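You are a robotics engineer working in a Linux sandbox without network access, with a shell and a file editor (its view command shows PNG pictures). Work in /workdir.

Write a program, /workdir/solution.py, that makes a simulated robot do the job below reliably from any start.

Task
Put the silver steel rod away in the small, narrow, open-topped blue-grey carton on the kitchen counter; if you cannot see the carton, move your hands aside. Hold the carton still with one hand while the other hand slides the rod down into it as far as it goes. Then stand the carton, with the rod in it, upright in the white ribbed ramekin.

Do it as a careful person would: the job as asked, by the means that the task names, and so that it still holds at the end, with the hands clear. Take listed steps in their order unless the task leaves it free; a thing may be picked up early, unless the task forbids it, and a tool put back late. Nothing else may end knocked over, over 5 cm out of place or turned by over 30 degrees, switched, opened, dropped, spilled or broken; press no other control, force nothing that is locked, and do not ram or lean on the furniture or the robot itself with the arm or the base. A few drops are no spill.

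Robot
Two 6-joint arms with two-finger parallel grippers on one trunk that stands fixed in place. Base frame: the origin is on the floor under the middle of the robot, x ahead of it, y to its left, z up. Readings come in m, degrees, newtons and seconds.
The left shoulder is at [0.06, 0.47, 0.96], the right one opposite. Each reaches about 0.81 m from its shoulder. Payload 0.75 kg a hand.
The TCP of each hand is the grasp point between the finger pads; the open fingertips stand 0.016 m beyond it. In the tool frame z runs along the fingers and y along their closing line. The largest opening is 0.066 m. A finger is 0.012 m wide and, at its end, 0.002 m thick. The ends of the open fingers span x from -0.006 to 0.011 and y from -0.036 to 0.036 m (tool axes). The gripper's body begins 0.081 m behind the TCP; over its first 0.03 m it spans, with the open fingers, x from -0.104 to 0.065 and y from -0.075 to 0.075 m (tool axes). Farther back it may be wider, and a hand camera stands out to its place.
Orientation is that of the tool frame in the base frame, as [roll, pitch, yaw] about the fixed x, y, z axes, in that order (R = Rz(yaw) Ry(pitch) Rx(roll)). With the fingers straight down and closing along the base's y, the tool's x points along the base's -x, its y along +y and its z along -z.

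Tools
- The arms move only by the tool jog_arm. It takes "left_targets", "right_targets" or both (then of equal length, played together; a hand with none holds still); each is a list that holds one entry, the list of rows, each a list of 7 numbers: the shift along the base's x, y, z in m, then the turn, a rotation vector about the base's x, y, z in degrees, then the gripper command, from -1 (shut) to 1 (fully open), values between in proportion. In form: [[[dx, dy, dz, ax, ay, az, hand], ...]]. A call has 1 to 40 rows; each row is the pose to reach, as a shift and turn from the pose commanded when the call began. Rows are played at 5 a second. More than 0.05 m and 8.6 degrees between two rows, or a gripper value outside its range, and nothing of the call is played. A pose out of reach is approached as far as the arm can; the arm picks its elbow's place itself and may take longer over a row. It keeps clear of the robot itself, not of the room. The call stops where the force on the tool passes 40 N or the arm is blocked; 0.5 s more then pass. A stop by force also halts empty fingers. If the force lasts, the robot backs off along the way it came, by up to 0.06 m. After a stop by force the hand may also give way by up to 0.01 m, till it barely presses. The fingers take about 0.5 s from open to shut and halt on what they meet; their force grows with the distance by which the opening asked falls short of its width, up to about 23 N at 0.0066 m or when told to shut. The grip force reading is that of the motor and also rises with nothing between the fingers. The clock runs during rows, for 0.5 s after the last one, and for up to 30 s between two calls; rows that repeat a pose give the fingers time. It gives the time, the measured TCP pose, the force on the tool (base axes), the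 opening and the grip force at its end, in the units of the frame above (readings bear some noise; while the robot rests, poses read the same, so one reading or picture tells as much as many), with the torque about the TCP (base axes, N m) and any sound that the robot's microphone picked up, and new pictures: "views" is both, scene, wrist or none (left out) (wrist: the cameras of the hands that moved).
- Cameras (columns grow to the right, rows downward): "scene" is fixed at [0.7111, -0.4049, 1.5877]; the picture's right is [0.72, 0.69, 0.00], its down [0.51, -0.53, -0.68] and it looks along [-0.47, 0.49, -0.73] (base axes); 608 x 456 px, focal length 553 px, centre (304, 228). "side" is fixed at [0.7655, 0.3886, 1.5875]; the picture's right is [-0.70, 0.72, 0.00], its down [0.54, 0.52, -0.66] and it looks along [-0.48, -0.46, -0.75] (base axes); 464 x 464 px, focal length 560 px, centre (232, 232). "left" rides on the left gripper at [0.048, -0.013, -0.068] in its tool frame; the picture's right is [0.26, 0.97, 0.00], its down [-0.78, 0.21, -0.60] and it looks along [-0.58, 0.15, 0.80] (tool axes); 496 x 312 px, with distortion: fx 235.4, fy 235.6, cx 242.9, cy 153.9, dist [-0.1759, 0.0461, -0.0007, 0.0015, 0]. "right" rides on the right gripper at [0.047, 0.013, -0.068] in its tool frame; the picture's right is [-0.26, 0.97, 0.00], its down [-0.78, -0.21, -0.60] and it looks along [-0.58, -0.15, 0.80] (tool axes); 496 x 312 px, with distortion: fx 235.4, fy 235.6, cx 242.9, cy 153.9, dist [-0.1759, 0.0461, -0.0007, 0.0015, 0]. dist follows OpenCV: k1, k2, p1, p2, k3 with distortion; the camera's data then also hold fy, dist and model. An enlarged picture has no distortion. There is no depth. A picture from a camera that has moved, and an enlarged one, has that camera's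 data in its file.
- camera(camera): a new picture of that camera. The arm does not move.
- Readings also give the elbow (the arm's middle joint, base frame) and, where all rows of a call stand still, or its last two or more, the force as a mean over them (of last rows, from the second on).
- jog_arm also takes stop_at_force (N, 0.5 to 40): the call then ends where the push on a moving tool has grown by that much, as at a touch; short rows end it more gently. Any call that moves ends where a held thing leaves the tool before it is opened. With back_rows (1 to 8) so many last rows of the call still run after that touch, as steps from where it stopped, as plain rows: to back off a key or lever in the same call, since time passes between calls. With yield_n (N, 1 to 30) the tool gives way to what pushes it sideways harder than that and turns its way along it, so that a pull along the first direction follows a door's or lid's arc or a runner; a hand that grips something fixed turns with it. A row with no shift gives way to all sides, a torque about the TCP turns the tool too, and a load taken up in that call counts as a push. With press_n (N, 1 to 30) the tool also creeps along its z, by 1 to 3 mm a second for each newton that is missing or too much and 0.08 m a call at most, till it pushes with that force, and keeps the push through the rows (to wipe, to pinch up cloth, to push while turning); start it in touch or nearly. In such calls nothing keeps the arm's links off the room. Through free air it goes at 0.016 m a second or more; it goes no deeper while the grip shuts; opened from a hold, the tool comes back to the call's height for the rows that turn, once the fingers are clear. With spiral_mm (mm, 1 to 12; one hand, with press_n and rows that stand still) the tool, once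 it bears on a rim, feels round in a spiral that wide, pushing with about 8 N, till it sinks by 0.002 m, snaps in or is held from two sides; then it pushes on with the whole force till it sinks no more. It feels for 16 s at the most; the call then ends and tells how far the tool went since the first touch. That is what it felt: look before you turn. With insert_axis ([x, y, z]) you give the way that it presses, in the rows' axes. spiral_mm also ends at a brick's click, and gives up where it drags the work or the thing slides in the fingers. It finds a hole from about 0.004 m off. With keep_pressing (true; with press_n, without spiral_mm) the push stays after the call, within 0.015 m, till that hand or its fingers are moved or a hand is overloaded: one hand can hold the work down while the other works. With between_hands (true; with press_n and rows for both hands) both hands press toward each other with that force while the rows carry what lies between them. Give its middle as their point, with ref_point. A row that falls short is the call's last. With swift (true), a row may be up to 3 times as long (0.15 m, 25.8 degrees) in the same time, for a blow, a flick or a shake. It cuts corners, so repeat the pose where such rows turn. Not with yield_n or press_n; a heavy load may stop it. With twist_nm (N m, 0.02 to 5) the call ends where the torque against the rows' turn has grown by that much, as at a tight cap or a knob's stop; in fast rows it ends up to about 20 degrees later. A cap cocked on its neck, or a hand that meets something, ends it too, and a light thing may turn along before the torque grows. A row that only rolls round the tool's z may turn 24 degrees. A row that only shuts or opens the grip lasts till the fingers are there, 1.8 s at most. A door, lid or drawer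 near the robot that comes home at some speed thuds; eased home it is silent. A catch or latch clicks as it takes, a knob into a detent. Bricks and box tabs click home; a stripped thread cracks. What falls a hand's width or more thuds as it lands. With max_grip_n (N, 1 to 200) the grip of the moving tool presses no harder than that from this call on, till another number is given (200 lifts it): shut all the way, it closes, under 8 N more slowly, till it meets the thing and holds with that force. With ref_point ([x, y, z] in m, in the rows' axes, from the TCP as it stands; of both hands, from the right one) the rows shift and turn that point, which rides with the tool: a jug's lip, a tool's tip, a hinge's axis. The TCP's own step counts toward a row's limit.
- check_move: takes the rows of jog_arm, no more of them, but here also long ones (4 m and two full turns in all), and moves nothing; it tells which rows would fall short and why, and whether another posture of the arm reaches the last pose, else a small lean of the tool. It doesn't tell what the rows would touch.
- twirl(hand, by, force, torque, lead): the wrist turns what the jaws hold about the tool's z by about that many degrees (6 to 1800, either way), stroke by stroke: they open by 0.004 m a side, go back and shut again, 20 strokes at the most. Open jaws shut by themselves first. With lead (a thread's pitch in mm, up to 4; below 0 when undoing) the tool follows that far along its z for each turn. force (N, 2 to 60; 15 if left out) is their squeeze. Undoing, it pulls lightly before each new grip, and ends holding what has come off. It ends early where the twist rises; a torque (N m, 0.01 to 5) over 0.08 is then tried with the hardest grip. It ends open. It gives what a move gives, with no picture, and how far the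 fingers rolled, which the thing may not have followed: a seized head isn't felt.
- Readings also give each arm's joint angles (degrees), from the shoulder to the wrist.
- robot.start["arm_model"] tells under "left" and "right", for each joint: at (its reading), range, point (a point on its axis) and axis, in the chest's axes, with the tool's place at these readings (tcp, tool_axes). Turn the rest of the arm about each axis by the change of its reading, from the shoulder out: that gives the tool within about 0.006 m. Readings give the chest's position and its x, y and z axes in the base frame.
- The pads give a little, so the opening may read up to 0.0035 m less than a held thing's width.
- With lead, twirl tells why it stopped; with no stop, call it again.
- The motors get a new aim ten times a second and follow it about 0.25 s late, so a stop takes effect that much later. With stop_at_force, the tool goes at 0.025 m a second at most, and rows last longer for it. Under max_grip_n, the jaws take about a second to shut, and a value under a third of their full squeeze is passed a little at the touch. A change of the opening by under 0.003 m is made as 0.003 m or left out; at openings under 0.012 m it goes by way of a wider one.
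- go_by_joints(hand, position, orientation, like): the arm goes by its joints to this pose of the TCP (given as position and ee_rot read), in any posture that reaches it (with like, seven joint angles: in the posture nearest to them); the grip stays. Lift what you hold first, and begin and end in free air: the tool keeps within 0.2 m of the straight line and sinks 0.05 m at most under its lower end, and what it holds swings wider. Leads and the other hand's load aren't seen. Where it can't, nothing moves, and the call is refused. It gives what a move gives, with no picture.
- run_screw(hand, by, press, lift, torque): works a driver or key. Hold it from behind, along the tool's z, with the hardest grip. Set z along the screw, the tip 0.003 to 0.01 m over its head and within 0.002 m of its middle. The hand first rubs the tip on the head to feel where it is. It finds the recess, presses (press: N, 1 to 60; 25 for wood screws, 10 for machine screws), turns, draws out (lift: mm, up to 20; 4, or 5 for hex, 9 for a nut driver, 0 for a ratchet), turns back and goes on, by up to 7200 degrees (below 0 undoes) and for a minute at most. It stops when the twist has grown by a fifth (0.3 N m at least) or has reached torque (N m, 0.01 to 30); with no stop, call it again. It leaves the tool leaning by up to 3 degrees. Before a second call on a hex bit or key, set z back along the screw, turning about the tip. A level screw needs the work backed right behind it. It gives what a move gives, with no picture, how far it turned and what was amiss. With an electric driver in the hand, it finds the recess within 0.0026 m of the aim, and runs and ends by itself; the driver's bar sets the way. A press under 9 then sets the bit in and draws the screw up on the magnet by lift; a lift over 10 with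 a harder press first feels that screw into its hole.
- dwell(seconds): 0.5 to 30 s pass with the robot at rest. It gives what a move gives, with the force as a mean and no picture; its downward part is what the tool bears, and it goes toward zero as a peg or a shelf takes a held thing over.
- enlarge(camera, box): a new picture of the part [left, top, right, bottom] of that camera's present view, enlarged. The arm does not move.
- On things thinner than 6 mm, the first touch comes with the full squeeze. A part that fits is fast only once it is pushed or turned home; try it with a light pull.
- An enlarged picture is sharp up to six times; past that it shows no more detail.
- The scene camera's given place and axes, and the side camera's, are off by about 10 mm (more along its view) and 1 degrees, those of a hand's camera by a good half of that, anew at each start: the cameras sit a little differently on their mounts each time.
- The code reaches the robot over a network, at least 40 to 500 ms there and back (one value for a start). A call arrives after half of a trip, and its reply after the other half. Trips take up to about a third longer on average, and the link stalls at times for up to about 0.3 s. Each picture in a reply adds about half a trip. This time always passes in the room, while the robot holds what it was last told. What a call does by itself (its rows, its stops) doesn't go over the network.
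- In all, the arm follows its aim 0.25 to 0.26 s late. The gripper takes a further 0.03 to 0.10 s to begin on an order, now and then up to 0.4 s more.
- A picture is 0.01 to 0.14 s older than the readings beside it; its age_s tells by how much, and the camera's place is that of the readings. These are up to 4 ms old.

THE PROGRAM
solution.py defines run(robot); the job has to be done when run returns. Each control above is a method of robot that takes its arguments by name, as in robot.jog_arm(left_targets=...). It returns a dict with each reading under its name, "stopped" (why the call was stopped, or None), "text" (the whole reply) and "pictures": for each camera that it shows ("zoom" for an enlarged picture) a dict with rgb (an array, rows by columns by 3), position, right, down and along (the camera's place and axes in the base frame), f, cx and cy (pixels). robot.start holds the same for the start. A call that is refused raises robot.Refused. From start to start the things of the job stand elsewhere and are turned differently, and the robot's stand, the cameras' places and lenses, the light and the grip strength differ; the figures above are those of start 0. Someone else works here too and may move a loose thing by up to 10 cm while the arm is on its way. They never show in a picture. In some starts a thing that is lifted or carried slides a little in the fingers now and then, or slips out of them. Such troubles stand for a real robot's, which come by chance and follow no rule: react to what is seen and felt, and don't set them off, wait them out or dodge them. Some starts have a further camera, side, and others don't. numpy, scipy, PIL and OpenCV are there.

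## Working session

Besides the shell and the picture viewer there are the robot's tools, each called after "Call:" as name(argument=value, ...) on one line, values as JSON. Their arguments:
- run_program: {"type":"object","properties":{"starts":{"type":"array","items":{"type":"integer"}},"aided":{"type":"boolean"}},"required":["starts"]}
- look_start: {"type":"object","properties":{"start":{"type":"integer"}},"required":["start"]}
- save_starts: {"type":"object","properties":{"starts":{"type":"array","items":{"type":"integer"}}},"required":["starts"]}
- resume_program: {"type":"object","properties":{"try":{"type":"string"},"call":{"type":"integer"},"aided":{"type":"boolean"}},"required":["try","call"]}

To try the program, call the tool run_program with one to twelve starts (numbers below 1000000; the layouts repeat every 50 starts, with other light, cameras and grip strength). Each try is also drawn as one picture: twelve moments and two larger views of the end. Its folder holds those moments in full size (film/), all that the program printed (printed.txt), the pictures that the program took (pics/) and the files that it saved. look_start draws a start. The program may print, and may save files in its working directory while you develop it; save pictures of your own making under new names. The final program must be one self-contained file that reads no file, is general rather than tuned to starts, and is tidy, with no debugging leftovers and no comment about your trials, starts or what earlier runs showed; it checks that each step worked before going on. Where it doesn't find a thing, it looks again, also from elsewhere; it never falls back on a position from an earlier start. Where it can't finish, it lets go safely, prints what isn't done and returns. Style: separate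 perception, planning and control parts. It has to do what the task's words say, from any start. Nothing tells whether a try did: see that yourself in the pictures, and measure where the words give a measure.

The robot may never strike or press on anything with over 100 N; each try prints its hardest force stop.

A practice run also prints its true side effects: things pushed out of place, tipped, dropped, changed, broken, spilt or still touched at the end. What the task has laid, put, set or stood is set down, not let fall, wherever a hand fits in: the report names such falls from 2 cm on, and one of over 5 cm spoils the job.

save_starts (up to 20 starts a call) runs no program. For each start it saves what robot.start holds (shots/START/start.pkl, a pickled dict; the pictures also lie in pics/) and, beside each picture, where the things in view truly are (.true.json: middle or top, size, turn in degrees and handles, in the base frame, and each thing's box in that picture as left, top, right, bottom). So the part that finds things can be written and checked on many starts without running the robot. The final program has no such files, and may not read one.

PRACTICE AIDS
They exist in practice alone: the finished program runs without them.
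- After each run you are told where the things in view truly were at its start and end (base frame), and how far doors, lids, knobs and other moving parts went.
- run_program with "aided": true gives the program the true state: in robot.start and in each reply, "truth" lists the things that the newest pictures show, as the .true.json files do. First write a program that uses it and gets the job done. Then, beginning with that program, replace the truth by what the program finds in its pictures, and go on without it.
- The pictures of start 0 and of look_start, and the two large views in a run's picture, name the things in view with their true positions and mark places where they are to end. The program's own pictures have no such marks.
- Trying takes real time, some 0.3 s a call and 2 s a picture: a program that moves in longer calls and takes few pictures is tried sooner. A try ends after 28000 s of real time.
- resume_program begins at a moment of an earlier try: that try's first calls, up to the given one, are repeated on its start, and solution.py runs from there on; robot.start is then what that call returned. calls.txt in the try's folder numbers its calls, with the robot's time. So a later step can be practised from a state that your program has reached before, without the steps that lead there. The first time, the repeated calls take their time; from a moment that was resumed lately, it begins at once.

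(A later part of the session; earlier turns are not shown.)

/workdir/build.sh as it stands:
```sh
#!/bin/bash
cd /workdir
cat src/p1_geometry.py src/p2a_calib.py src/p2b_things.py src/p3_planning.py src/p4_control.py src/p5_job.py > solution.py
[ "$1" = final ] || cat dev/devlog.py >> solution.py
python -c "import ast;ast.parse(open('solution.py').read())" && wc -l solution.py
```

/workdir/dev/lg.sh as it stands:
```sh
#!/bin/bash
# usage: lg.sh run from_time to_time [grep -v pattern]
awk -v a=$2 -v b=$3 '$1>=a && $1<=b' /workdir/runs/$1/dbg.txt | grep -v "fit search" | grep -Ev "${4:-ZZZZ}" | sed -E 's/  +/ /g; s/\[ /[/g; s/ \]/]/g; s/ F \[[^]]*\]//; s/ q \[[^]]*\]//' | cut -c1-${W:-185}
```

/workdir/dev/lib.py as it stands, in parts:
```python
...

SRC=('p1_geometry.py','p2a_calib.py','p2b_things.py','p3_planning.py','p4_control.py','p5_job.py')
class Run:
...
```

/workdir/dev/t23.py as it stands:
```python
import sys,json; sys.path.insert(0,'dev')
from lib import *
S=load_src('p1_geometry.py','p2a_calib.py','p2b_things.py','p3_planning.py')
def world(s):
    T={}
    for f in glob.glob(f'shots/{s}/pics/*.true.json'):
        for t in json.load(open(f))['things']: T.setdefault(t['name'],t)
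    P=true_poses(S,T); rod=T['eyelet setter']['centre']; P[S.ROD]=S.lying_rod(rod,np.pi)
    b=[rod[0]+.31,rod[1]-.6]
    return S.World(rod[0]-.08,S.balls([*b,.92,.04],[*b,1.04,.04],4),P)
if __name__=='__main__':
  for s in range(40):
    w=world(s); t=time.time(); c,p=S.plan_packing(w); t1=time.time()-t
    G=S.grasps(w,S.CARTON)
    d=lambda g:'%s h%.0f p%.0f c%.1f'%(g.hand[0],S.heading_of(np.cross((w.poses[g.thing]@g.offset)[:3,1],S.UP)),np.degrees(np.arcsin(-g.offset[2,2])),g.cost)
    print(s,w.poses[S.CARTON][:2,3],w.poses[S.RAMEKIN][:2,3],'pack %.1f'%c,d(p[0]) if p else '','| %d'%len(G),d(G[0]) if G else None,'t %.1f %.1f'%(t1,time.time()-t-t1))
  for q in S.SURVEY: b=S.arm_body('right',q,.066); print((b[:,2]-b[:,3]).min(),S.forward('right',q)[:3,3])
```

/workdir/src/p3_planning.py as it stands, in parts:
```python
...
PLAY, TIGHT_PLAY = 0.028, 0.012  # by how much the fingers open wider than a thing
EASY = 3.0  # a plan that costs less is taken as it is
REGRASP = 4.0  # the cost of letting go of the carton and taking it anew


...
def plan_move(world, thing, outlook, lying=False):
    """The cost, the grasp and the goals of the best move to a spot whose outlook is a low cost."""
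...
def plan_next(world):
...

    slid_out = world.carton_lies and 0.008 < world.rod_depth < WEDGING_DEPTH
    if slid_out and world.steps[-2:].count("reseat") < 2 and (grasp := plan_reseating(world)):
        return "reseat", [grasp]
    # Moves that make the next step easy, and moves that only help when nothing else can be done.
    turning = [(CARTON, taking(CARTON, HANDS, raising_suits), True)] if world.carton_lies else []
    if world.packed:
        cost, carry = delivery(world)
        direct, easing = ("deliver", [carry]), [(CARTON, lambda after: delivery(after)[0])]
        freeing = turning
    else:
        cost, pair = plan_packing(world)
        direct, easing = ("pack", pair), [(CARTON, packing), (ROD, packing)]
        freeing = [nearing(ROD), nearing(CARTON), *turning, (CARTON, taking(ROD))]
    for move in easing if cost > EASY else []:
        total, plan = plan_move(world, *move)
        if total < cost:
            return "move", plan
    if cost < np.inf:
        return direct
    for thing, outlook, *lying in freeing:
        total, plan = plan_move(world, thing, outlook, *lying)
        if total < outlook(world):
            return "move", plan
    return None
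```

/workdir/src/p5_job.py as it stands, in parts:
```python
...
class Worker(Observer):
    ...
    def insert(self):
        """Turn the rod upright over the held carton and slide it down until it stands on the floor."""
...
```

```bash
cd /workdir; grep -h "measure_tilt" runs/028_*/dbg.txt | sed -E 's/  +/ /g' | cut -c1-190; W=190 dev/lg.sh 028_start112 325 830 'fit examine|^ *[0-9.]+ +#|rss|let_go|withdraw|shift_of ramekin' | uniq | head -90
```

```text
 474.7 fit measure_tilt carton [107, 108, 109] q 0.49 seen 2.33 m 0.44 mid [ 0.5371 -0.0602 0.933 ] z [0. 0. 1.] yaw 84 d [ 0.2 -0.2 0. ] [ 0. 0. -0.9] TRUE [ 0. -2. 0.] -95.0 0
 474.7 fit measure_tilt carton [107, 108, 109] q 0.49 seen 2.33 m 0.44 mid [ 0.537 -0.0602 0.933 ] z [ 0.005 -0.002 1. ] yaw 84 d [ 0.1 -0.2 0. ] [ 0.1 0.3 -0.7] TRUE [ 0. -2. 0.] -95.0 0
 665.1 fit measure_tilt carton [143, 144, 145] q 0.47 seen 2.31 m 0.41 mid [ 0.3652 -0.1772 0.933 ] z [0. 0. 1.] yaw 84 d [ 0.5 -0.2 0. ] [ 0. 0. -0.2] TRUE [ 1. -0. 0.] 84.0 0
 665.1 fit measure_tilt carton [143, 144, 145] q 0.49 seen 2.33 m 0.43 mid [ 0.3652 -0.1773 0.934 ] z [ 0.005 -0.005 1. ] yaw 84 d [ 0.5 -0.3 1. ] [ 0.3 0.3 -0.2] TRUE [ 1. -0. 1.] 84.0 0
 451.1 fit measure_tilt carton [102, 101, 103] q 0.54 seen 2.12 m 0.47 mid [ 0.57 -0.1429 0.933 ] z [0. 0. 1.] yaw 50 d [0. 0.2 0. ] [ 0. 0. -0.5] TRUE [ 5. -2. 0.] -130.0 0
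 451.1 fit measure_tilt carton [102, 101, 103] q 0.54 seen 2.12 m 0.47 mid [ 0.57 -0.143 0.9329] z [0.001 0. 1. ] yaw 50 d [ 0.1 0.1 -0.1] [-0. 0. -0.3] TRUE [ 5. -2. -0.] -130.0 0
 997.3 fit measure_tilt carton [206, 205, 207] q 0.43 seen 2.14 m 0.38 mid [ 0.561 -0.2691 0.933 ] z [0. 0. 1.] yaw 62 d [0.1 0.8 0. ] [ 0. 0. -0.8] TRUE [-5. 3. 0.] 61.0 0
 997.3 fit measure_tilt carton [206, 205, 207] q 0.44 seen 2.14 m 0.38 mid [ 0.561 -0.2692 0.933 ] z [-0.001 0.007 1. ] yaw 62 d [0.1 0.7 0. ] [-0.4 -0.1 -0.5] TRUE [-5. 3. 0.] 61.0 0
 354.4 fit measure_tilt carton [78, 77, 79] q 0.51 seen 2.22 m 0.45 mid [ 0.5676 -0.1794 0.933 ] z [0. 0. 1.] yaw 146 d [-0. 0. 0.] [ 0. 0. -0.3] TRUE [-3. 2. 0.] -35.0 0
 354.4 fit measure_tilt carton [78, 77, 79] q 0.52 seen 2.24 m 0.46 mid [ 0.5674 -0.1793 0.9336] z [ 0.017 -0.012 1. ] yaw 146 d [-0.1 0.1 0.6] [0.7 1. 0.3] TRUE [-4. 2. 1.] -35.0 0
 438.6 fit measure_tilt carton [93, 94, 95] q 0.53 seen 2.03 m 0.46 mid [ 0.4643 -0.1916 0.933 ] z [0. 0. 1.] yaw 73 d [ 0.1 -0.2 0. ] [ 0. 0. -1.5] TRUE [1. 2. 0.] 72.0 0
 438.6 fit measure_tilt carton [93, 94, 95] q 0.53 seen 2.01 m 0.46 mid [ 0.4642 -0.1918 0.9331] z [0.009 0.01 1. ] yaw 75 d [-0. -0.4 0.1] [-0.6 0.5 0. ] TRUE [1. 2. 0.] 72.0 0
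 574.8 fit measure_tilt carton [128, 127, 129] q 0.47 seen 1.98 m 0.41 mid [ 0.4763 -0.2506 0.933 ] z [0. 0. 1.] yaw 0 d [0.1 0.4 0. ] [0. 0. 0.7] TRUE [-1. 2. 0.] -179.0 0
 574.8 fit measure_tilt carton [128, 127, 129] q 0.47 seen 2.01 m 0.41 mid [ 0.4763 -0.2505 0.9336] z [0.005 0.004 1. ] yaw 1 d [0.2 0.6 0.6] [-0.2 0.3 0.8] TRUE [-1. 3. 1.] -179.0 0
 380.0 fit measure_tilt carton [85, 86, 87] q 0.51 seen 2.21 m 0.45 mid [ 0.3318 -0.1484 0.933 ] z [0. 0. 1.] yaw 107 d [ 0. -0.3 0. ] [ 0. 0. -0.7] TRUE [-6. 1. 0.] -72.0 0
 380.0 fit measure_tilt carton [85, 86, 87] q 0.51 seen 2.21 m 0.45 mid [ 0.3318 -0.1483 0.9331] z [ 0.002 -0.008 1. ] yaw 107 d [ 0. -0.2 0.1] [ 0.5 0.1 -0.1] TRUE [-6. 1. 0.] -72.0 0
 338.8 fit rod_in_carton rod [73, 74] q 0.41 seen 1.98 m 0.36 mid [0.4987 0.0375 0.9537] z [-0.013 -0.046 -0.999] yaw -100 d [3.7 1.9 -0.9] [-2.8 2.4 0.] TRUE [-6. -2. -0.] 156.0 180
 338.8 > carry #168 right ramekin
 343.9 STOPPED time_s: 343.9 | left_position: [0.2772, 0.4508, 1.157] | left_ee_rot: [180.0, 2.0, 174.0] | left_ft_force: [-0.1, 0.0, 0.3] | left_ft_torque: [0.0, 0.02, 0.05] | left_gripper_
 343.9 SOUND heard: thud
 343.9 PRINT Trouble: the right arm was stopped: stopped in row 9 (right hand): the held thing left the tool; the commanded pose is now the measured one.
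 357.2 > find #176 ramekin carton rod
 357.2 > glance #179 
 382.3 fit rod_in_carton rod [84] q 0.51 seen 1.00 m 0.40 mid [0.5412 0.0815 0.8955] z [0.073 -0.997 0.] yaw -86 d [-3.3 -15.2 0.] [0. 0. 2.8] TRUE [-5. 2. -3.] 19.0 87
 382.3 > move #190 left carton p45 w32 c0.5 
 382.3 > take #190 left carton p45 w32 c0.5
 400.0 fit shift_of carton [85, 86] q 0.46 seen 1.31 m 0.37 mid [0.5386 0.0457 0.901] z [0.126 0.992 0.] yaw 173 d [0.3 -1.7 0.] [0. -0. -0.1] TRUE [-5. 1. 0.] 173.0 90
 400.0 fit shift_of carton [85, 86] q 0.46 seen 1.31 m 0.37 mid [0.5387 0.0458 0.901] z [0.126 0.992 0.] yaw 173 d [0.3 -1.5 0.] [-0. 0. -0.1] TRUE [-5. 1. 0.] 173.0 90
 400.0 fit shift_of carton [85, 86] q 0.46 seen 1.31 m 0.37 mid [0.5387 0.0457 0.901] z [0.124 0.992 0.] yaw 173 d [0. 0.1 0.] [0. 0. -7.1] TRUE [-5. 1. 0.] 173.0 90
 406.7 fit shift_of carton [87, 88] q 0.49 seen 1.43 m 0.41 mid [0.5384 0.0469 0.901] z [0.118 0.993 0.] yaw 173 d [-0.2 1.3 0.] [-0. 0. 0.5] TRUE [-6. 2. 0.] 173.0 90
 406.7 fit shift_of carton [87, 88] q 0.50 seen 1.43 m 0.41 mid [0.5385 0.0471 0.901] z [0.118 0.993 0.] yaw 173 d [-0.1 1.4 0.] [0. 0. 0.4] TRUE [-6. 2. 0.] 173.0 90
 406.7 fit shift_of carton [87, 88] q 0.49 seen 1.43 m 0.41 mid [0.5385 0.0469 0.901] z [0.118 0.993 0.] yaw 173 d [0. -0.1 0.] [0. -0. -51.8] TRUE [-6. 2. 0.] 173.0 90
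 418.5 > close #203 left 
 420.7 < close None 0.031
 420.7 fit take carton [89, 90] q 0.37 seen 1.16 m 0.30 mid [0.5378 0.0451 0.901] z [0.126 0.992 0.] yaw 173 d [-0.3 -2. 0.] [-0. 0. -0.8] TRUE [-5. 0. -0.] 173.0 90
 420.7 > carry #206 left 
 423.0 fit slip_in carton [91, 92] q 0.37 seen 1.17 m 0.29 mid [0.5384 0.0463 0.9156] z [0.124 0.992 0.018] yaw 173 d [0.5 -0.1 -0.4] [-0.1 0.5 -0.4] TRUE [-5. 0. -0.] 172.0 89
 423.0 fit slip_in carton [91, 92] q 0.37 seen 1.23 m 0.29 mid [0.5393 0.0377 0.9021] z [0.13 0.954 0.269] yaw 172 d [-9.2 1.9 1.8] [0.1 4.7 0.1] TRUE [-4. -8. -14.] 172.0 89
 428.5 STOPPED time_s: 428.5 | left_position: [0.5154, 0.0632, 0.9417] | left_ee_rot: [159.7, 12.8, 45.7] | left_ft_force: [3.1, -2.5, 1.7] | left_ft_torque: [0.23, 0.12, -0.06] | left_gripp
 428.5 PRINT Trouble: the left arm was stopped: stopped in row 13 (left hand): the held thing left the tool; the commanded pose is now the measured one.
 441.0 > find #215 ramekin carton rod
 441.0 > glance #218 
 466.0 fit rod_in_carton rod [100] q 0.46 seen 1.00 m 0.35 mid [0.5295 0.0779 0.8955] z [-0.439 -0.899 0.] yaw -116 d [-4.9 -1.5 0.] [-0. -0. 4.7] TRUE [-5. 2. -3.] 135.0 87
 466.0 > move #229 left carton p10 w32 c19.1 
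 466.0 > take #229 left carton p10 w32 c19.1
 481.6 fit shift_of carton [101, 102] q 0.48 seen 0.80 m 0.35 mid [0.5103 0.0482 0.901] z [0.625 0.78 0.] yaw 141 d [0.8 -0.7 0.] [0. 0. 0.6] TRUE [-5. 1. 0.] 141.0 90
 481.6 fit shift_of carton [101, 102] q 0.48 seen 0.80 m 0.35 mid [0.5103 0.0483 0.901] z [0.626 0.78 0.] yaw 141 d [0.9 -0.7 0.] [0. 0. 0.5] TRUE [-5. 1. 0.] 141.0 90
 481.6 fit shift_of carton [101, 102] q 0.48 seen 0.80 m 0.35 mid [0.5103 0.0482 0.901] z [0.625 0.781 0.] yaw 141 d [-0. -0.1 0.] [-0. 0. 6.3] TRUE [-5. 1. 0.] 141.0 90
 487.4 fit shift_of carton [103, 104] q 0.70 seen 0.68 m 0.49 mid [0.5101 0.0482 0.901] z [0.628 0.778 0.] yaw 141 d [-0.3 -0. 0.] [0. 0. -0.2] TRUE [-5. 1. 0.] 141.0 90
 487.4 fit shift_of carton [103, 104] q 0.70 seen 0.68 m 0.49 mid [0.51 0.0483 0.901] z [0.628 0.779 0.] yaw 141 d [-0.3 0. 0.] [-0. 0. -0.1] TRUE [-5. 1. 0.] 141.0 90
 487.4 fit shift_of carton [103, 104] q 0.70 seen 0.68 m 0.49 mid [0.5101 0.0482 0.901] z [0.625 0.78 0.] yaw 141 d [0. -0. 0.] [0. 0. 51.3] TRUE [-5. 1. 0.] 141.0 90
 501.6 > close #244 left 
 503.5 < close None 0.0335
 503.5 fit take carton [105, 106] q 0.58 seen 0.65 m 0.40 mid [0.5103 0.0451 0.901] z [0.636 0.772 0.] yaw 141 d [0.1 -3.1 0.] [0. 0. -0.4] TRUE [-5. -2. 0.] 140.0 90
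 503.5 > carry #247 left 
 505.6 fit slip_in carton [107, 108] q 0.58 seen 0.66 m 0.40 mid [0.5089 0.0474 0.9022] z [0.633 0.774 0.004] yaw 141 d [-0.7 0.5 0.3] [-0.4 -0.2 -0.3] TRUE [-4. -1. -1.] 140.0 90
 520.2 fit slip_in carton [109, 110] q 0.21 seen 1.41 m 0.17 mid [0.5004 0.0396 0.9456] z [0.037 0.002 0.999] yaw 80 d [-2.2 0.8 -0.4] [-0.4 2.1 -0.1] TRUE [2. -0. -0.] 81.0 15
 520.2 fit slip_in carton [109, 110] q 0.41 seen 1.40 m 0.34 mid [0.4925 0.0411 0.945] z [0.248 -0.041 0.968] yaw 83 d [-16.7 0.8 -6.3] [-3.7 4.3 0.2] TRUE [-6. 1. -1.] 81.0 15
 520.2 PRINT Trouble: there is no way to carry the carton.
 520.2 > put_back #256 left
 537.3 > feel_down #261 left 
 546.1 < feel_down 0.00428861610476217 0.031
 558.4 > find #271 ramekin carton rod
 558.4 > glance #274 
 583.3 fit rod_in_carton rod [118] q 0.45 seen 1.00 m 0.34 mid [0.5261 0.069 0.8955] z [-0.452 -0.892 0.] yaw -117 d [-10.5 -5.8 0.] [0. 0. 2.9] TRUE [-5. 1. -4.] 151.0 87
 583.3 > move #285 left carton p10 w32 c22.3 
 583.3 > take #285 left carton p10 w32 c22.3
 601.0 fit shift_of carton [119, 120] q 0.48 seen 0.78 m 0.35 mid [0.5131 0.0433 0.901] z [0.619 0.785 0.] yaw 142 d [1. -0.7 0.] [-0. -0. 0.1] TRUE [-4. 1. 0.] 141.0 90
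 601.0 fit shift_of carton [119, 120] q 0.48 seen 0.78 m 0.35 mid [0.5131 0.0432 0.901] z [0.619 0.785 0.] yaw 142 d [0.9 -0.7 0.] [0. -0. 0.1] TRUE [-4. 1. 0.] 141.0 90
 601.0 fit shift_of carton [119, 120] q 0.59 seen 0.65 m 0.40 mid [0.5122 0.0427 0.901] z [-0.627 -0.779 0.] yaw -39 d [-0.8 -0.5 0.] [-0. -0. 6.2] TRUE [-5. 1. 0.] 141.0 90
 601.0 PRINT Trouble: the carton is not where it was seen before.
 607.9 > find #290 ramekin carton rod
 607.9 > glance #293 
 633.1 fit rod_in_carton rod [128] q 0.44 seen 1.00 m 0.34 mid [0.526 0.069 0.8955] z [-0.455 -0.89 0.] yaw -117 d [-10.5 -5.8 0.] [-0. -0. 2.7] TRUE [-5. 1. -4.] 151.0 87
 633.1 > move #304 left carton p10 w32 c22.2 
 633.1 > take #304 left carton p10 w32 c22.2
 650.8 fit shift_of carton [129, 130] q 0.44 seen 0.84 m 0.32 mid [0.513 0.0431 0.901] z [0.617 0.787 0.] yaw 142 d [0.9 -0.8 0.] [0. -0. 0.2] TRUE [-4. 1. 0.] 141.0 90
 650.8 fit shift_of carton [129, 130] q 0.44 seen 0.81 m 0.32 mid [0.5119 0.0417 0.901] z [0.621 0.784 0.] yaw 142 d [-0.2 -2.2 0.] [-0. -0. -0.1] TRUE [-5. -0. 0.] 141.0 90
 650.8 fit shift_of carton [129, 130] q 0.48 seen 0.81 m 0.35 mid [0.5123 0.0424 0.901] z [-0.624 -0.781 0.] yaw -39 d [-0.7 -0.8 0.] [0. -0. -38.6] TRUE [-5. 0. 0.] 141.0 90
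 657.1 fit shift_of carton [131, 132] q 0.66 seen 0.64 m 0.45 mid [0.5115 0.0417 0.901] z [0.622 0.783 0.] yaw 142 d [-1.5 -1.4 0.] [-0. -0. -0.3] TRUE [-6. -0. 0.] 141.0 90
 657.1 fit shift_of carton [131, 132] q 0.66 seen 0.64 m 0.45 mid [0.5114 0.0417 0.901] z [0.623 0.782 0.] yaw 141 d [-1.6 -1.4 0.] [-0. -0. -0.4] TRUE [-6. -0. 0.] 141.0 90
 657.1 fit shift_of carton [131, 132] q 0.68 seen 0.58 m 0.45 mid [0.5114 0.0416 0.901] z [-0.619 -0.785 0.] yaw -38 d [-0.1 -0.1 0.] [0. 0. -38.3] TRUE [-6. -0. 0.] 141.0 90
 671.2 > close #319 left 
 672.8 < close None 0.0338
 672.8 fit take carton [133, 134] q 0.59 seen 0.70 m 0.41 mid [0.5149 0.0414 0.901] z [0.626 0.78 -0.] yaw 141 d [2.7 0.3 0.] [0. 0. -0.3] TRUE [-3. 0. 0.] 141.0 90
 672.8 > carry #322 left 
 675.0 fit slip_in carton [135, 136] q 0.61 seen 0.68 m 0.43 mid [0.5135 0.044 0.9037] z [0.634 0.773 -0.033] yaw 141 d [-0.5 -0. -0.] [-0.2 2.3 0.1] TRUE [-2. 1. -1.] 141.0 90
 689.2 fit slip_in carton [137, 138] q 0.25 seen 1.49 m 0.21 mid [0.4978 0.0413 0.9411] z [0.108 -0.031 0.994] yaw 79 d [0.4 1.4 -2.2] [-0.1 3.4 -0.] TRUE [1. -1. -1.] 80.0 18
 689.2 fit slip_in carton [137, 138] q 0.40 seen 1.41 m 0.33 mid [0.4921 0.0421 0.941] z [0.29 -0.07 0.955] yaw 81 d [-14.8 1. -6.9] [-2. 4. 0.3] TRUE [-5. 0. -1.] 80.0 18
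 689.2 PRINT Trouble: there is no way to carry the carton.
 689.2 > put_back #331 left
 706.6 > feel_down #336 left 
 713.7 < feel_down 0.004170507511630176 0.0307
 725.9 > find #345 ramekin carton rod
 725.9 > glance #348 
 752.0 fit rod_in_carton rod [146] q 0.40 seen 1.00 m 0.31 mid [0.5316 0.0637 0.8955] z [-0.443 -0.896 0.] yaw -116 d [-7.6 -7.2 0.] [0. -0. 2.6] TRUE [-5. 2. -4.] 151.0 87
 752.0 > move #359 right carton p-45 w32 c0.5 
 752.0 > take #359 right carton p-45 w32 c0.5
 767.6 fit shift_of carton [147, 148] q 0.51 seen 1.60 m 0.43 mid [0.5154 0.0397 0.901] z [0.612 0.791 0.] yaw 142 d [0.1 0. 0.] [0. 0. -0.2] TRUE [-5. 2. 0.] 142.0 90
 767.6 fit shift_of carton [147, 148] q 0.51 seen 1.60 m 0.43 mid [0.5153 0.0397 0.901] z [0.612 0.791 0.] yaw 142 d [0. 0.1 0.] [0. -0. -0.2] TRUE [-5. 2. 0.] 142.0 90
 767.6 fit shift_of carton [147, 148] q 0.52 seen 1.60 m 0.43 mid [0.5153 0.0397 0.901] z [0.61 0.792 0.] yaw 142 d [-0. -0.1 0.] [0. 0. 7.4] TRUE [-5. 2. 0.] 142.0 90
 775.2 fit shift_of carton [149, 150] q 0.52 seen 1.71 m 0.44 mid [0.5151 0.0395 0.901] z [0.612 0.791 0.] yaw 142 d [-0.2 -0.2 0.] [0. -0. 0.] TRUE [-5. 2. 0.] 142.0 90
 775.2 fit shift_of carton [149, 150] q 0.52 seen 1.70 m 0.44 mid [0.5152 0.0396 0.901] z [0.615 0.789 0.] yaw 142 d [-0.1 -0.1 0.] [-0. 0. -0.2] TRUE [-5. 2. 0.] 142.0 90
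 775.2 fit shift_of carton [149, 150] q 0.52 seen 1.71 m 0.44 mid [0.5152 0.0396 0.901] z [0.612 0.791 0.] yaw 142 d [0. 0. 0.] [0. 0. 52.3] TRUE [-5. 2. 0.] 142.0 90
 783.0 > close #369 right 
 785.2 < close None 0.0307
```

View /workdir/runs/028_start112/film.png

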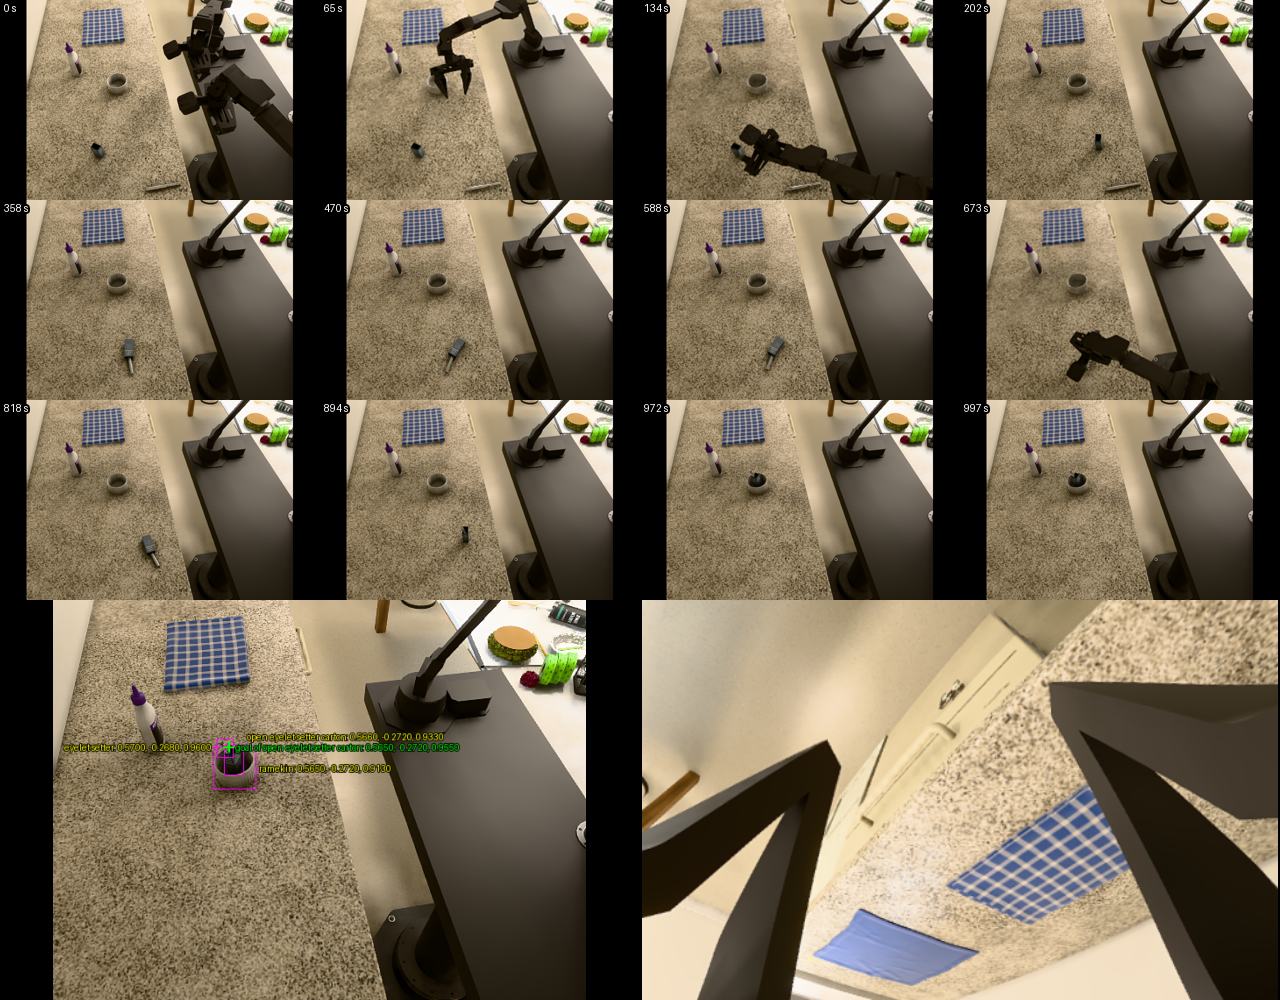

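```bash
cd /workdir; cat dev/t45.py; (time python dev/t45.py packed 0 24 > /tmp/t45_before.txt) 2>&1 | grep real; tail -26 /tmp/t45_before.txt | cut -c1-170
```

```text
# planner on fallen things
import sys; sys.path.insert(0,'dev')
from t23 import *
import t33
P=pickle.load(open('dev/packing.pkl','rb')); TH={t.name:t for t in (S.CARTON,S.ROD,S.RAMEKIN)}
def case(kind,n):
    rg=np.random.default_rng(n); front,clutter,poses,*_=P[n%40]
    w=S.World(front,clutter,{TH[k]:v for k,v in poses.items()})
    while True:
        c=w.poses[S.CARTON][:3,3]; r=S.place(w.poses[S.ROD],S.ROD.middle); m=w.poses[S.RAMEKIN][:3,3]
        if kind=='rod':
            p=r+rg.random()*(c-r)+rg.normal(size=3)*.05
            v=w.with_pose(S.ROD,S.lying_rod(p,rg.random()*6.28)); g=(S.ROD,)
        else:
            v=S.replace(w,poses=w.poses|{S.ROD:S.rod_in_carton(w.poses[S.CARTON],0)}) if kind=='packed' else w
            p=c+rg.random()**2*(m-c)+rg.normal(size=3)*.03; p[2]=.89
            v=v.with_pose(S.CARTON,S.standing(p,rg.random()*360)@S.frame(-p)@S.resting_cartons(p)[4+8*rg.integers(2)]); g=v.group(S.CARTON)
        if S.gap(v.body(*g),v.body_without(*g))>0 and p[0]>front+.025 and np.linalg.norm((p-m)[:2])>.05: return v
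if __name__=='__main__':
  for n in range(int(sys.argv[2]),int(sys.argv[3])):
    v=case(sys.argv[1],n); th=S.ROD if sys.argv[1]=='rod' else S.CARTON; g=v.group(th)
    t33.chain(v,'%d at %s h%.0f gap c%.0f m%.0f'%(n,S.place(v.poses[th],th.middle)[:2].round(2),S.heading_of(v.poses[th][:3,2]),1000*S.gap(v.body(S.ROD),v.body(S.CARTON)),1000*S.gap(v.body(*g),v.body(S.RAMEKIN))))
real	1m51.796s
0 at [ 0.46 -0.01] h-67 gap c-11 m47 deliver c r p45 w32 c0.6 5.2 e31 | DONE t6
1 at [ 0.54 -0.02] h112 gap c-11 m67 move c l p45 w32 c0.5 0.7 e41 | deliver c r p35 w22 c0.0 0.9 e40 | DONE t6
2 at [ 0.45 -0.02] h-144 gap c-11 m113 deliver c r p35 w32 c0.3 1.6 e66 | DONE t1
3 at [0.38 0.08] h34 gap c-11 m239 move c l p25 w22 c0.0 0.7 e50 | deliver c r p45 w22 c0.0 0.8 e52 | DONE t7
4 at [ 0.49 -0.16] h-141 gap c-11 m14 move c r p15 w22 c8.7 0.7 e48 | deliver c r p35 w22 c0.0 1.2 e53 | DONE t2
5 at [ 0.42 -0.09] h19 gap c-11 m24 move c r p-25 w22 c3.2 0.8 e60 | move c l p45 w22 c0.7 1.0 e51 | deliver c r p45 w22 c0.0 0.8 e52 | DONE t8
6 at [ 0.54 -0.05] h3 gap c-11 m64 move c r p-45 w22 c0.3 0.6 e38 | move c l p45 w22 c0.3 0.7 e50 | deliver c r p45 w22 c0.0 0.8 e52 | DONE t7
7 at [ 0.53 -0.02] h108 gap c-11 m1 move c l p45 w22 c0.3 1.1 e40 | deliver c r p35 w22 c0.0 0.8 e46 | DONE t6
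8 at [ 0.42 -0.  ] h-47 gap c-11 m148 move c r p25 w22 c2.2 0.7 e46 | deliver c r p45 w22 c0.0 0.9 e49 | DONE t8
9 at [0.46 0.15] h-78 gap c-11 m82 move c l p10 w32 c10.9 0.6 e42 | deliver c r p45 w22 c0.0 0.8 e38 | DONE t6
10 at [ 0.44 -0.06] h-63 gap c-11 m68 deliver c r p35 w22 c0.0 1.1 e45 | DONE t1
11 at [0.38 0.1 ] h53 gap c-11 m239 move c l p25 w22 c0.0 0.8 e59 | deliver c r p45 w22 c0.0 0.8 e44 | DONE t6
12 at [0.52 0.01] h126 gap c-11 m213 move c l p45 w22 c0.6 0.8 e39 | deliver c r p45 w22 c0.0 0.9 e45 | DONE t6
13 at [ 0.46 -0.1 ] h28 gap c-11 m68 move c r p-10 w32 c0.5 0.6 e48 | deliver c r p25 w32 c0.2 1.5 e53 | DONE t1
14 at [0.49 0.12] h-177 gap c-11 m255 move c l p25 w22 c0.0 0.6 e44 | deliver c r p45 w22 c0.0 0.8 e45 | DONE t6
15 at [ 0.47 -0.17] h-154 gap c-11 m14 move c r p0 w32 c9.1 0.6 e52 | deliver c r p25 w32 c0.3 1.5 e67 | DONE t2
16 at [0.44 0.01] h-136 gap c-11 m59 deliver c r p30 w22 c0.3 1.4 e48 | DONE t1
17 at [ 0.41 -0.05] h91 gap c-11 m155 move c l p45 w22 c0.3 0.8 e48 | deliver c r p45 w22 c0.0 0.9 e49 | DONE t6
18 at [0.42 0.09] h-11 gap c-11 m62 move c l p10 w32 c15.9 0.5 e37 | deliver c l p45 w22 c0.0 0.8 e51 | DONE t7
19 at [0.47 0.03] h112 gap c-11 m202 move c l p45 w22 c0.4 0.7 e51 | deliver c r p45 w22 c0.0 0.9 e46 | DONE t5
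20 at [ 0.51 -0.  ] h147 gap c-11 m55 move c l p35 w22 c0.1 0.7 e41 | deliver c r p45 w22 c0.0 0.8 e43 | DONE t6
21 at [ 0.44 -0.02] h71 gap c-11 m177 move c l p35 w32 c0.2 0.6 e38 | deliver c r p35 w22 c0.0 1.0 e47 | DONE t6
22 at [0.43 0.  ] h165 gap c-11 m90 deliver c l p25 w22 c0.0 1.5 e42 | DONE t1
23 at [ 0.5  -0.06] h-125 gap c-11 m5 move c r p15 w32 c1.4 4.8 e31 | deliver c r p35 w32 c0.2 1.4 e44 | DONE t2
```

```bash
cd /workdir; python - <<'E'
import sys; sys.path.insert(0,'dev'); from sub import sub
sub('p3_planning.py','''    for move in easing if cost > EASY else []:
        total, plan = plan_move(world, *move)
        if total < cost:
            return "move", plan
    if cost < np.inf:
        return direct
    for thing, outlook, *lying in freeing:
        total, plan = plan_move(world, thing, outlook, *lying)
        if total < outlook(world):
            return "move", plan
    return None
''','''    for move in easing if cost > EASY else []:
        total, plan = plan_move(world, *move)
        if total < cost:
            cost, step = total, ("move", plan)
            break
    for thing, outlook, *lying in freeing if cost == np.inf else turning if cost > HARD else []:
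        total, plan = plan_move(world, thing, outlook, *lying)
        if total < min(outlook(world), cost - REGRASP):
            return "move", plan
    return step if cost < np.inf else None
''')
sub('p3_planning.py','direct, easing = ("deliver"','step, easing = ("deliver"')
sub('p3_planning.py','direct, easing = ("pack"','step, easing = ("pack"')
sub('p3_planning.py','''EASY = 3.0  # a plan that costs less is taken as it is
''','''EASY = 3.0  # a plan that costs less is taken as it is
HARD = 10.0  # a fallen carton that costs more to raise is turned first
''')
E
(python dev/t45.py packed 0 24 > /tmp/t45_after.txt &  python dev/t45.py empty 0 20 > /tmp/t45_empty.txt; wait); diff <(sed 's/ t[0-9]*$//' /tmp/t45_before.txt) <(sed 's/ t[0-9]*$//' /tmp/t45_after.txt) | cut -c1-190; cut -c1-220 /tmp/t45_empty.txt
```

```text
10c10
< 9 at [0.46 0.15] h-78 gap c-11 m82 move c l p10 w32 c10.9 0.6 e42 | deliver c r p45 w22 c0.0 0.8 e38 | DONE
---
> 9 at [0.46 0.15] h-78 gap c-11 m82 move c l p-45 w32 c0.5 0.3 e67 | deliver c l p25 w32 c0.2 1.6 e37 | DONE
19c19
< 18 at [0.42 0.09] h-11 gap c-11 m62 move c l p10 w32 c15.9 0.5 e37 | deliver c l p45 w22 c0.0 0.8 e51 | DONE
---
> 18 at [0.42 0.09] h-11 gap c-11 m62 move c l p-45 w32 c0.5 0.3 e69 | deliver c l p25 w32 c0.2 1.4 e43 | DONE
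0 at [ 0.46 -0.01] h-67 gap c216 m71 move c r p10 w32 c7.7 0.6 e37 | move c l p25 w22 c0.0 0.1 e65 | pack r p25 w22 c0.0 1.0 carry 1.0 e51 | DONE t5
1 at [ 0.54 -0.02] h112 gap c183 m67 move c l p45 w32 c0.5 0.7 e41 | pack r p25 w22 c0.0 1.0 carry 1.0 e50 | DONE t2
2 at [ 0.45 -0.02] h-144 gap c195 m137 move c r p45 w32 c1.0 1.1 e37 | pack r p25 w22 c0.0 1.0 carry 1.0 e75 | DONE t3
3 at [0.38 0.08] h34 gap c88 m239 move c l p25 w22 c0.0 0.7 e50 | pack r p25 w22 c0.0 1.0 carry 1.0 e71 | DONE t2
4 at [ 0.49 -0.16] h-141 gap c381 m14 move r l p-0 w11 c0.0 0.2 e63 | move c r p15 w22 c8.7 0.7 e48 | move c r p25 w22 c0.0 0.6 e54 | pack r p25 w22 c0.0 1.0 carry 1.0 e71 | DONE t5
5 at [ 0.42 -0.09] h19 gap c311 m24 move r l p-0 w11 c0.0 0.2 e63 | move c r p-25 w22 c3.2 0.8 e60 | move c l p45 w22 c0.6 1.0 e63 | pack r p25 w22 c0.0 1.0 carry 1.0 e57 | DONE t4
6 at [ 0.54 -0.1 ] h-117 gap c323 m5 move c r p20 w32 c1.5 5.3 e31 | pack r p25 w22 c0.0 1.0 carry 1.0 e36 | DONE t3
7 at [ 0.53 -0.02] h108 gap c240 m1 move c l p45 w22 c0.3 1.1 e40 | pack r p25 w22 c0.0 1.0 carry 1.0 e54 | DONE t3
8 at [ 0.42 -0.  ] h-47 gap c167 m155 move c r p25 w22 c2.2 0.7 e46 | pack r p25 w22 c0.0 1.1 carry 1.1 e68 | DONE t3
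9 at [0.46 0.15] h-78 gap c65 m132 move c l p-45 w32 c0.5 0.3 e67 | move c l p25 w32 c0.2 0.7 e56 | pack r p25 w22 c0.0 0.9 carry 0.9 e57 | DONE t4
10 at [ 0.44 -0.06] h-63 gap c177 m68 move c r p35 w22 c0.0 0.8 e52 | pack r p25 w22 c0.0 1.0 carry 1.0 e57 | DONE t4
11 at [0.38 0.1 ] h53 gap c116 m239 move c l p25 w22 c0.0 0.8 e59 | pack r p25 w22 c0.0 0.9 carry 0.9 e60 | DONE t3
12 at [0.52 0.01] h126 gap c148 m213 move c l p45 w22 c0.6 0.8 e39 | pack r p25 w22 c0.0 1.1 carry 1.1 e66 | DONE t3
13 at [ 0.46 -0.1 ] h28 gap c263 m68 move r l p-0 w11 c0.0 0.1 e65 | move c r p-10 w32 c0.5 0.6 e48 | move c r p25 w32 c0.2 0.8 e44 | pack r p25 w22 c0.0 1.0 carry 1.0 e60 | DONE t5
14 at [ 0.49 -0.06] h-91 gap c274 m47 move c r p25 w32 c0.4 0.9 e37 | pack r p25 w22 c0.0 1.0 carry 1.0 e73 | DONE t3
15 at [ 0.47 -0.17] h-154 gap c348 m14 move r l p-0 w11 c0.0 0.2 e60 | move c r p0 w32 c9.1 0.6 e52 | move c r p45 w32 c1.0 1.3 e46 | pack r p20 w22 c0.3 2.0 carry 1.7 e36 | DONE t6
16 at [0.44 0.01] h-136 gap c157 m107 move c r p45 w22 c0.8 1.0 e59 | pack r p25 w22 c0.0 1.0 carry 1.0 e71 | DONE t3
17 at [ 0.41 -0.05] h91 gap c203 m155 move c l p45 w22 c0.3 0.8 e48 | pack r p25 w22 c0.0 1.1 carry 1.1 e68 | DONE t4
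18 at [0.42 0.09] h-11 gap c131 m62 move c l p-45 w32 c0.5 0.3 e69 | move c l p25 w32 c0.2 0.5 e52 | pack r p25 w22 c0.0 0.9 carry 0.9 e54 | DONE t6
19 at [0.47 0.03] h112 gap c126 m202 move c l p45 w22 c0.4 0.7 e51 | pack r p25 w22 c0.0 1.0 carry 1.0 e58 | DONE t3
```

```bash
cd /workdir; ./build.sh
```

```text
1922 solution.py
```

Call:
run_program(starts=[117,118,119,120,121,122,123,124], aided=true)

```text
start 117: the program ran to its end; ended at 407 s after 195 calls; force stops 0; side effects: none; picture: runs/029_start117/film.png
truly, at the start (base frame, m): eyelet setter middle [0.34, 0.2, 0.895], turned -90.0 degrees; open eyelet setter carton middle [0.389, 0.104, 0.925], turned 69.0 degrees; eyelet setters carton top [0.389, 0.104, 0.894], turned 69.0 degrees; ramekin middle [0.426, -0.281, 0.913], turned 131.0 degrees
truly, at the end (base frame, m): eyelet setter middle [0.432, -0.28, 0.962], turned 126.0 degrees; open eyelet setter carton middle [0.425, -0.283, 0.933], turned 36.0 degrees; eyelet setters carton top [0.425, -0.283, 0.902], turned 36.0 degrees; ramekin middle [0.426, -0.281, 0.913], turned 131.0 degrees; tea towel middle [0.518, -0.75, 0.893], its own corners [[0.404, -0.917, 0.891], [0.409, -0.915, 0.893], [0.408, -0.908, 0.894], [0.408, -0.904, 0.896]], 27% lying open
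407 s: The rod is in the carton, and the carton stands in the ramekin.

start 118: the program ran to its end; ended at 3613 s after 1296 calls; force stops 0; side effects: eyelet setter on the floor; picture: runs/029_start118/film.png
truly, at the start (base frame, m): eyelet setter middle [0.34, 0.25, 0.895], turned -90.0 degrees; open eyelet setter carton middle [0.475, 0.087, 0.925], turned 79.0 degrees; eyelet setters carton top [0.475, 0.087, 0.894], turned 79.0 degrees; ramekin middle [0.328, -0.01, 0.913], turned -58.0 degrees
truly, at the end (base frame, m): eyelet setter middle [0.16, 0.23, 0.006], turned 154.0 degrees; open eyelet setter carton middle [0.465, 0.071, 0.925], turned 79.0 degrees; eyelet setters carton top [0.465, 0.071, 0.894], turned 79.0 degrees; ramekin middle [0.328, -0.01, 0.913], turned -58.0 degrees; tea towel middle [0.518, -0.7, 0.893], its own corners [[0.404, -0.867, 0.891], [0.409, -0.865, 0.893], [0.408, -0.858, 0.894], [0.408, -0.854, 0.896]], 27% lying open
205 s: Trouble: the left arm was stopped: stopped in row 5 (left hand): the held thing left the tool; the commanded pose is now the measured one.
330 s: Trouble: the rod is not where it was seen before.
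543 s: Trouble: the left arm was stopped: stopped in row 13 (left hand): the held thing left the tool; the commanded pose is now the measured one.
692 s: Trouble: the left arm was stopped: stopped in row 7 (left hand): the held thing left the tool; the commanded pose is now the measured one.
897 s: Trouble: the rod is not to be seen.
1090 s: Trouble: the rod is not to be seen.
1287 s: Trouble: the rod is not to be seen.
1478 s: Trouble: the rod is not to be seen.
1674 s: Trouble: the rod is not to be seen.
1873 s: Trouble: the rod is not to be seen.
2069 s: Trouble: the rod is not to be seen.
2266 s: Trouble: the rod is not to be seen.
2458 s: Trouble: the rod is not to be seen.
2649 s: Trouble: the rod is not to be seen.
2839 s: Trouble: the rod is not to be seen.
3030 s: Trouble: the rod is not to be seen.
3221 s: Trouble: the rod is not to be seen.
3412 s: Trouble: the rod is not to be seen.
3602 s: Trouble: the rod is not to be seen.
3602 s: Not done: the rod is not in the carton, the carton does not stand upright in the ramekin

start 119: the program ran to its end; ended at 410 s after 207 calls; force stops 0; side effects: none; picture: runs/029_start119/film.png
truly, at the start (base frame, m): eyelet setter middle [0.39, 0.2, 0.895], turned -90.0 degrees; open eyelet setter carton middle [0.407, 0.074, 0.925], turned 21.0 degrees; eyelet setters carton top [0.407, 0.074, 0.894], turned 21.0 degrees; ramekin middle [0.584, -0.224, 0.913], turned 31.0 degrees
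truly, at the end (base frame, m): eyelet setter middle [0.59, -0.229, 0.962], turned -146.0 degrees; open eyelet setter carton middle [0.584, -0.226, 0.933], turned -12.0 degrees; eyelet setters carton top [0.584, -0.226, 0.902], turned -12.0 degrees; ramekin middle [0.584, -0.224, 0.913], turned 31.0 degrees
161 s: Trouble: the rod is not where it was seen before.
410 s: The rod is in the carton, and the carton stands in the ramekin.

start 120: the program ran to its end; ended at 326 s after 152 calls; force stops 0; side effects: none; picture: runs/029_start120/film.png
truly, at the start (base frame, m): eyelet setter middle [0.39, 0.2, 0.895], turned -90.0 degrees; open eyelet setter carton middle [0.469, -0.035, 0.925], turned 27.0 degrees; eyelet setters carton top [0.469, -0.035, 0.894], turned 27.0 degrees; ramekin middle [0.512, -0.124, 0.913], turned 77.0 degrees
truly, at the end (base frame, m): eyelet setter middle [0.506, -0.128, 0.962], turned 153.0 degrees; open eyelet setter carton middle [0.512, -0.124, 0.933], turned 12.0 degrees; eyelet setters carton top [0.512, -0.124, 0.902], turned 12.0 degrees; ramekin middle [0.512, -0.124, 0.913], turned 78.0 degrees; tea towel middle [0.568, -0.75, 0.893], its own corners [[0.454, -0.917, 0.891], [0.459, -0.915, 0.893], [0.458, -0.908, 0.894], [0.458, -0.904, 0.896]], 27% lying open
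326 s: The rod is in the carton, and the carton stands in the ramekin.

start 121: the program ran to its end; ended at 514 s after 253 calls; force stops 0; side effects: none; picture: runs/029_start121/film.png
truly, at the start (base frame, m): eyelet setter middle [0.39, 0.2, 0.895], turned -90.0 degrees; open eyelet setter carton middle [0.413, 0.145, 0.925], turned -147.0 degrees; eyelet setters carton top [0.413, 0.145, 0.894], turned -147.0 degrees; ramekin middle [0.527, -0.262, 0.913], turned -11.0 degrees
truly, at the end (base frame, m): eyelet setter middle [0.525, -0.268, 0.962], turned 16.0 degrees; open eyelet setter carton middle [0.528, -0.261, 0.933], turned -97.0 degrees; eyelet setters carton top [0.528, -0.261, 0.902], turned -97.0 degrees; ramekin middle [0.527, -0.262, 0.913], turned -11.0 degrees; tea towel middle [0.568, -0.75, 0.893], its own corners [[0.454, -0.917, 0.891], [0.459, -0.915, 0.893], [0.458, -0.909, 0.894], [0.458, -0.904, 0.896]], 27% lying open
245 s: Trouble: the rod is not where it was seen before.
513 s: The rod is in the carton, and the carton stands in the ramekin.

start 122: the program ran to its end; ended at 409 s after 193 calls; force stops 0; side effects: none; picture: runs/029_start122/film.png
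truly, at the start (base frame, m): eyelet setter middle [0.34, 0.25, 0.895], turned -90.0 degrees; open eyelet setter carton middle [0.493, 0.166, 0.925], turned -175.0 degrees; eyelet setters carton top [0.493, 0.166, 0.894], turned -175.0 degrees; ramekin middle [0.414, -0.148, 0.913], turned -72.0 degrees
truly, at the end (base frame, m): eyelet setter middle [0.421, -0.153, 0.962], turned -147.0 degrees; open eyelet setter carton middle [0.416, -0.149, 0.933], turned 131.0 degrees; eyelet setters carton top [0.416, -0.149, 0.902], turned 131.0 degrees; ramekin middle [0.414, -0.148, 0.913], turned -72.0 degrees; tea towel middle [0.518, -0.7, 0.893], its own corners [[0.404, -0.867, 0.891], [0.409, -0.865, 0.893], [0.408, -0.859, 0.894], [0.408, -0.854, 0.896]], 27% lying open
408 s: The rod is in the carton, and the carton stands in the ramekin.

start 123: the program ran to its end; ended at 538 s after 279 calls; force stops 0; side effects: none; picture: runs/029_start123/film.png
truly, at the start (base frame, m): eyelet setter middle [0.39, 0.15, 0.895], turned -90.0 degrees; open eyelet setter carton middle [0.532, 0.009, 0.925], turned 11.0 degrees; eyelet setters carton top [0.532, 0.009, 0.894], turned 11.0 degrees; ramekin middle [0.494, -0.162, 0.913], turned -5.0 degrees
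truly, at the end (base frame, m): eyelet setter middle [0.493, -0.155, 0.962], turned 137.0 degrees; open eyelet setter carton middle [0.495, -0.162, 0.933], turned 84.0 degrees; eyelet setters carton top [0.495, -0.162, 0.902], turned 84.0 degrees; ramekin middle [0.494, -0.162, 0.913], turned -5.0 degrees
235 s: Trouble: the rod is not where it was seen before.
538 s: The rod is in the carton, and the carton stands in the ramekin.

start 124: the program ran to its end; ended at 357 s after 157 calls; force stops 0; side effects: none; picture: runs/029_start124/film.png
truly, at the start (base frame, m): eyelet setter middle [0.39, 0.2, 0.895], turned -90.0 degrees; open eyelet setter carton middle [0.516, 0.032, 0.925], turned -102.0 degrees; eyelet setters carton top [0.516, 0.032, 0.894], turned -102.0 degrees; ramekin middle [0.389, -0.232, 0.913], turned 56.0 degrees
truly, at the end (base frame, m): eyelet setter middle [0.382, -0.238, 0.962], turned 179.0 degrees; open eyelet setter carton middle [0.386, -0.233, 0.933], turned -106.0 degrees; eyelet setters carton top [0.386, -0.233, 0.902], turned -106.0 degrees; ramekin middle [0.389, -0.232, 0.913], turned 56.0 degrees; tea towel middle [0.568, -0.75, 0.893], its own corners [[0.454, -0.917, 0.891], [0.459, -0.915, 0.893], [0.458, -0.909, 0.894], [0.458, -0.904, 0.896]], 27% lying open
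356 s: The rod is in the carton, and the carton stands in the ramekin.
```

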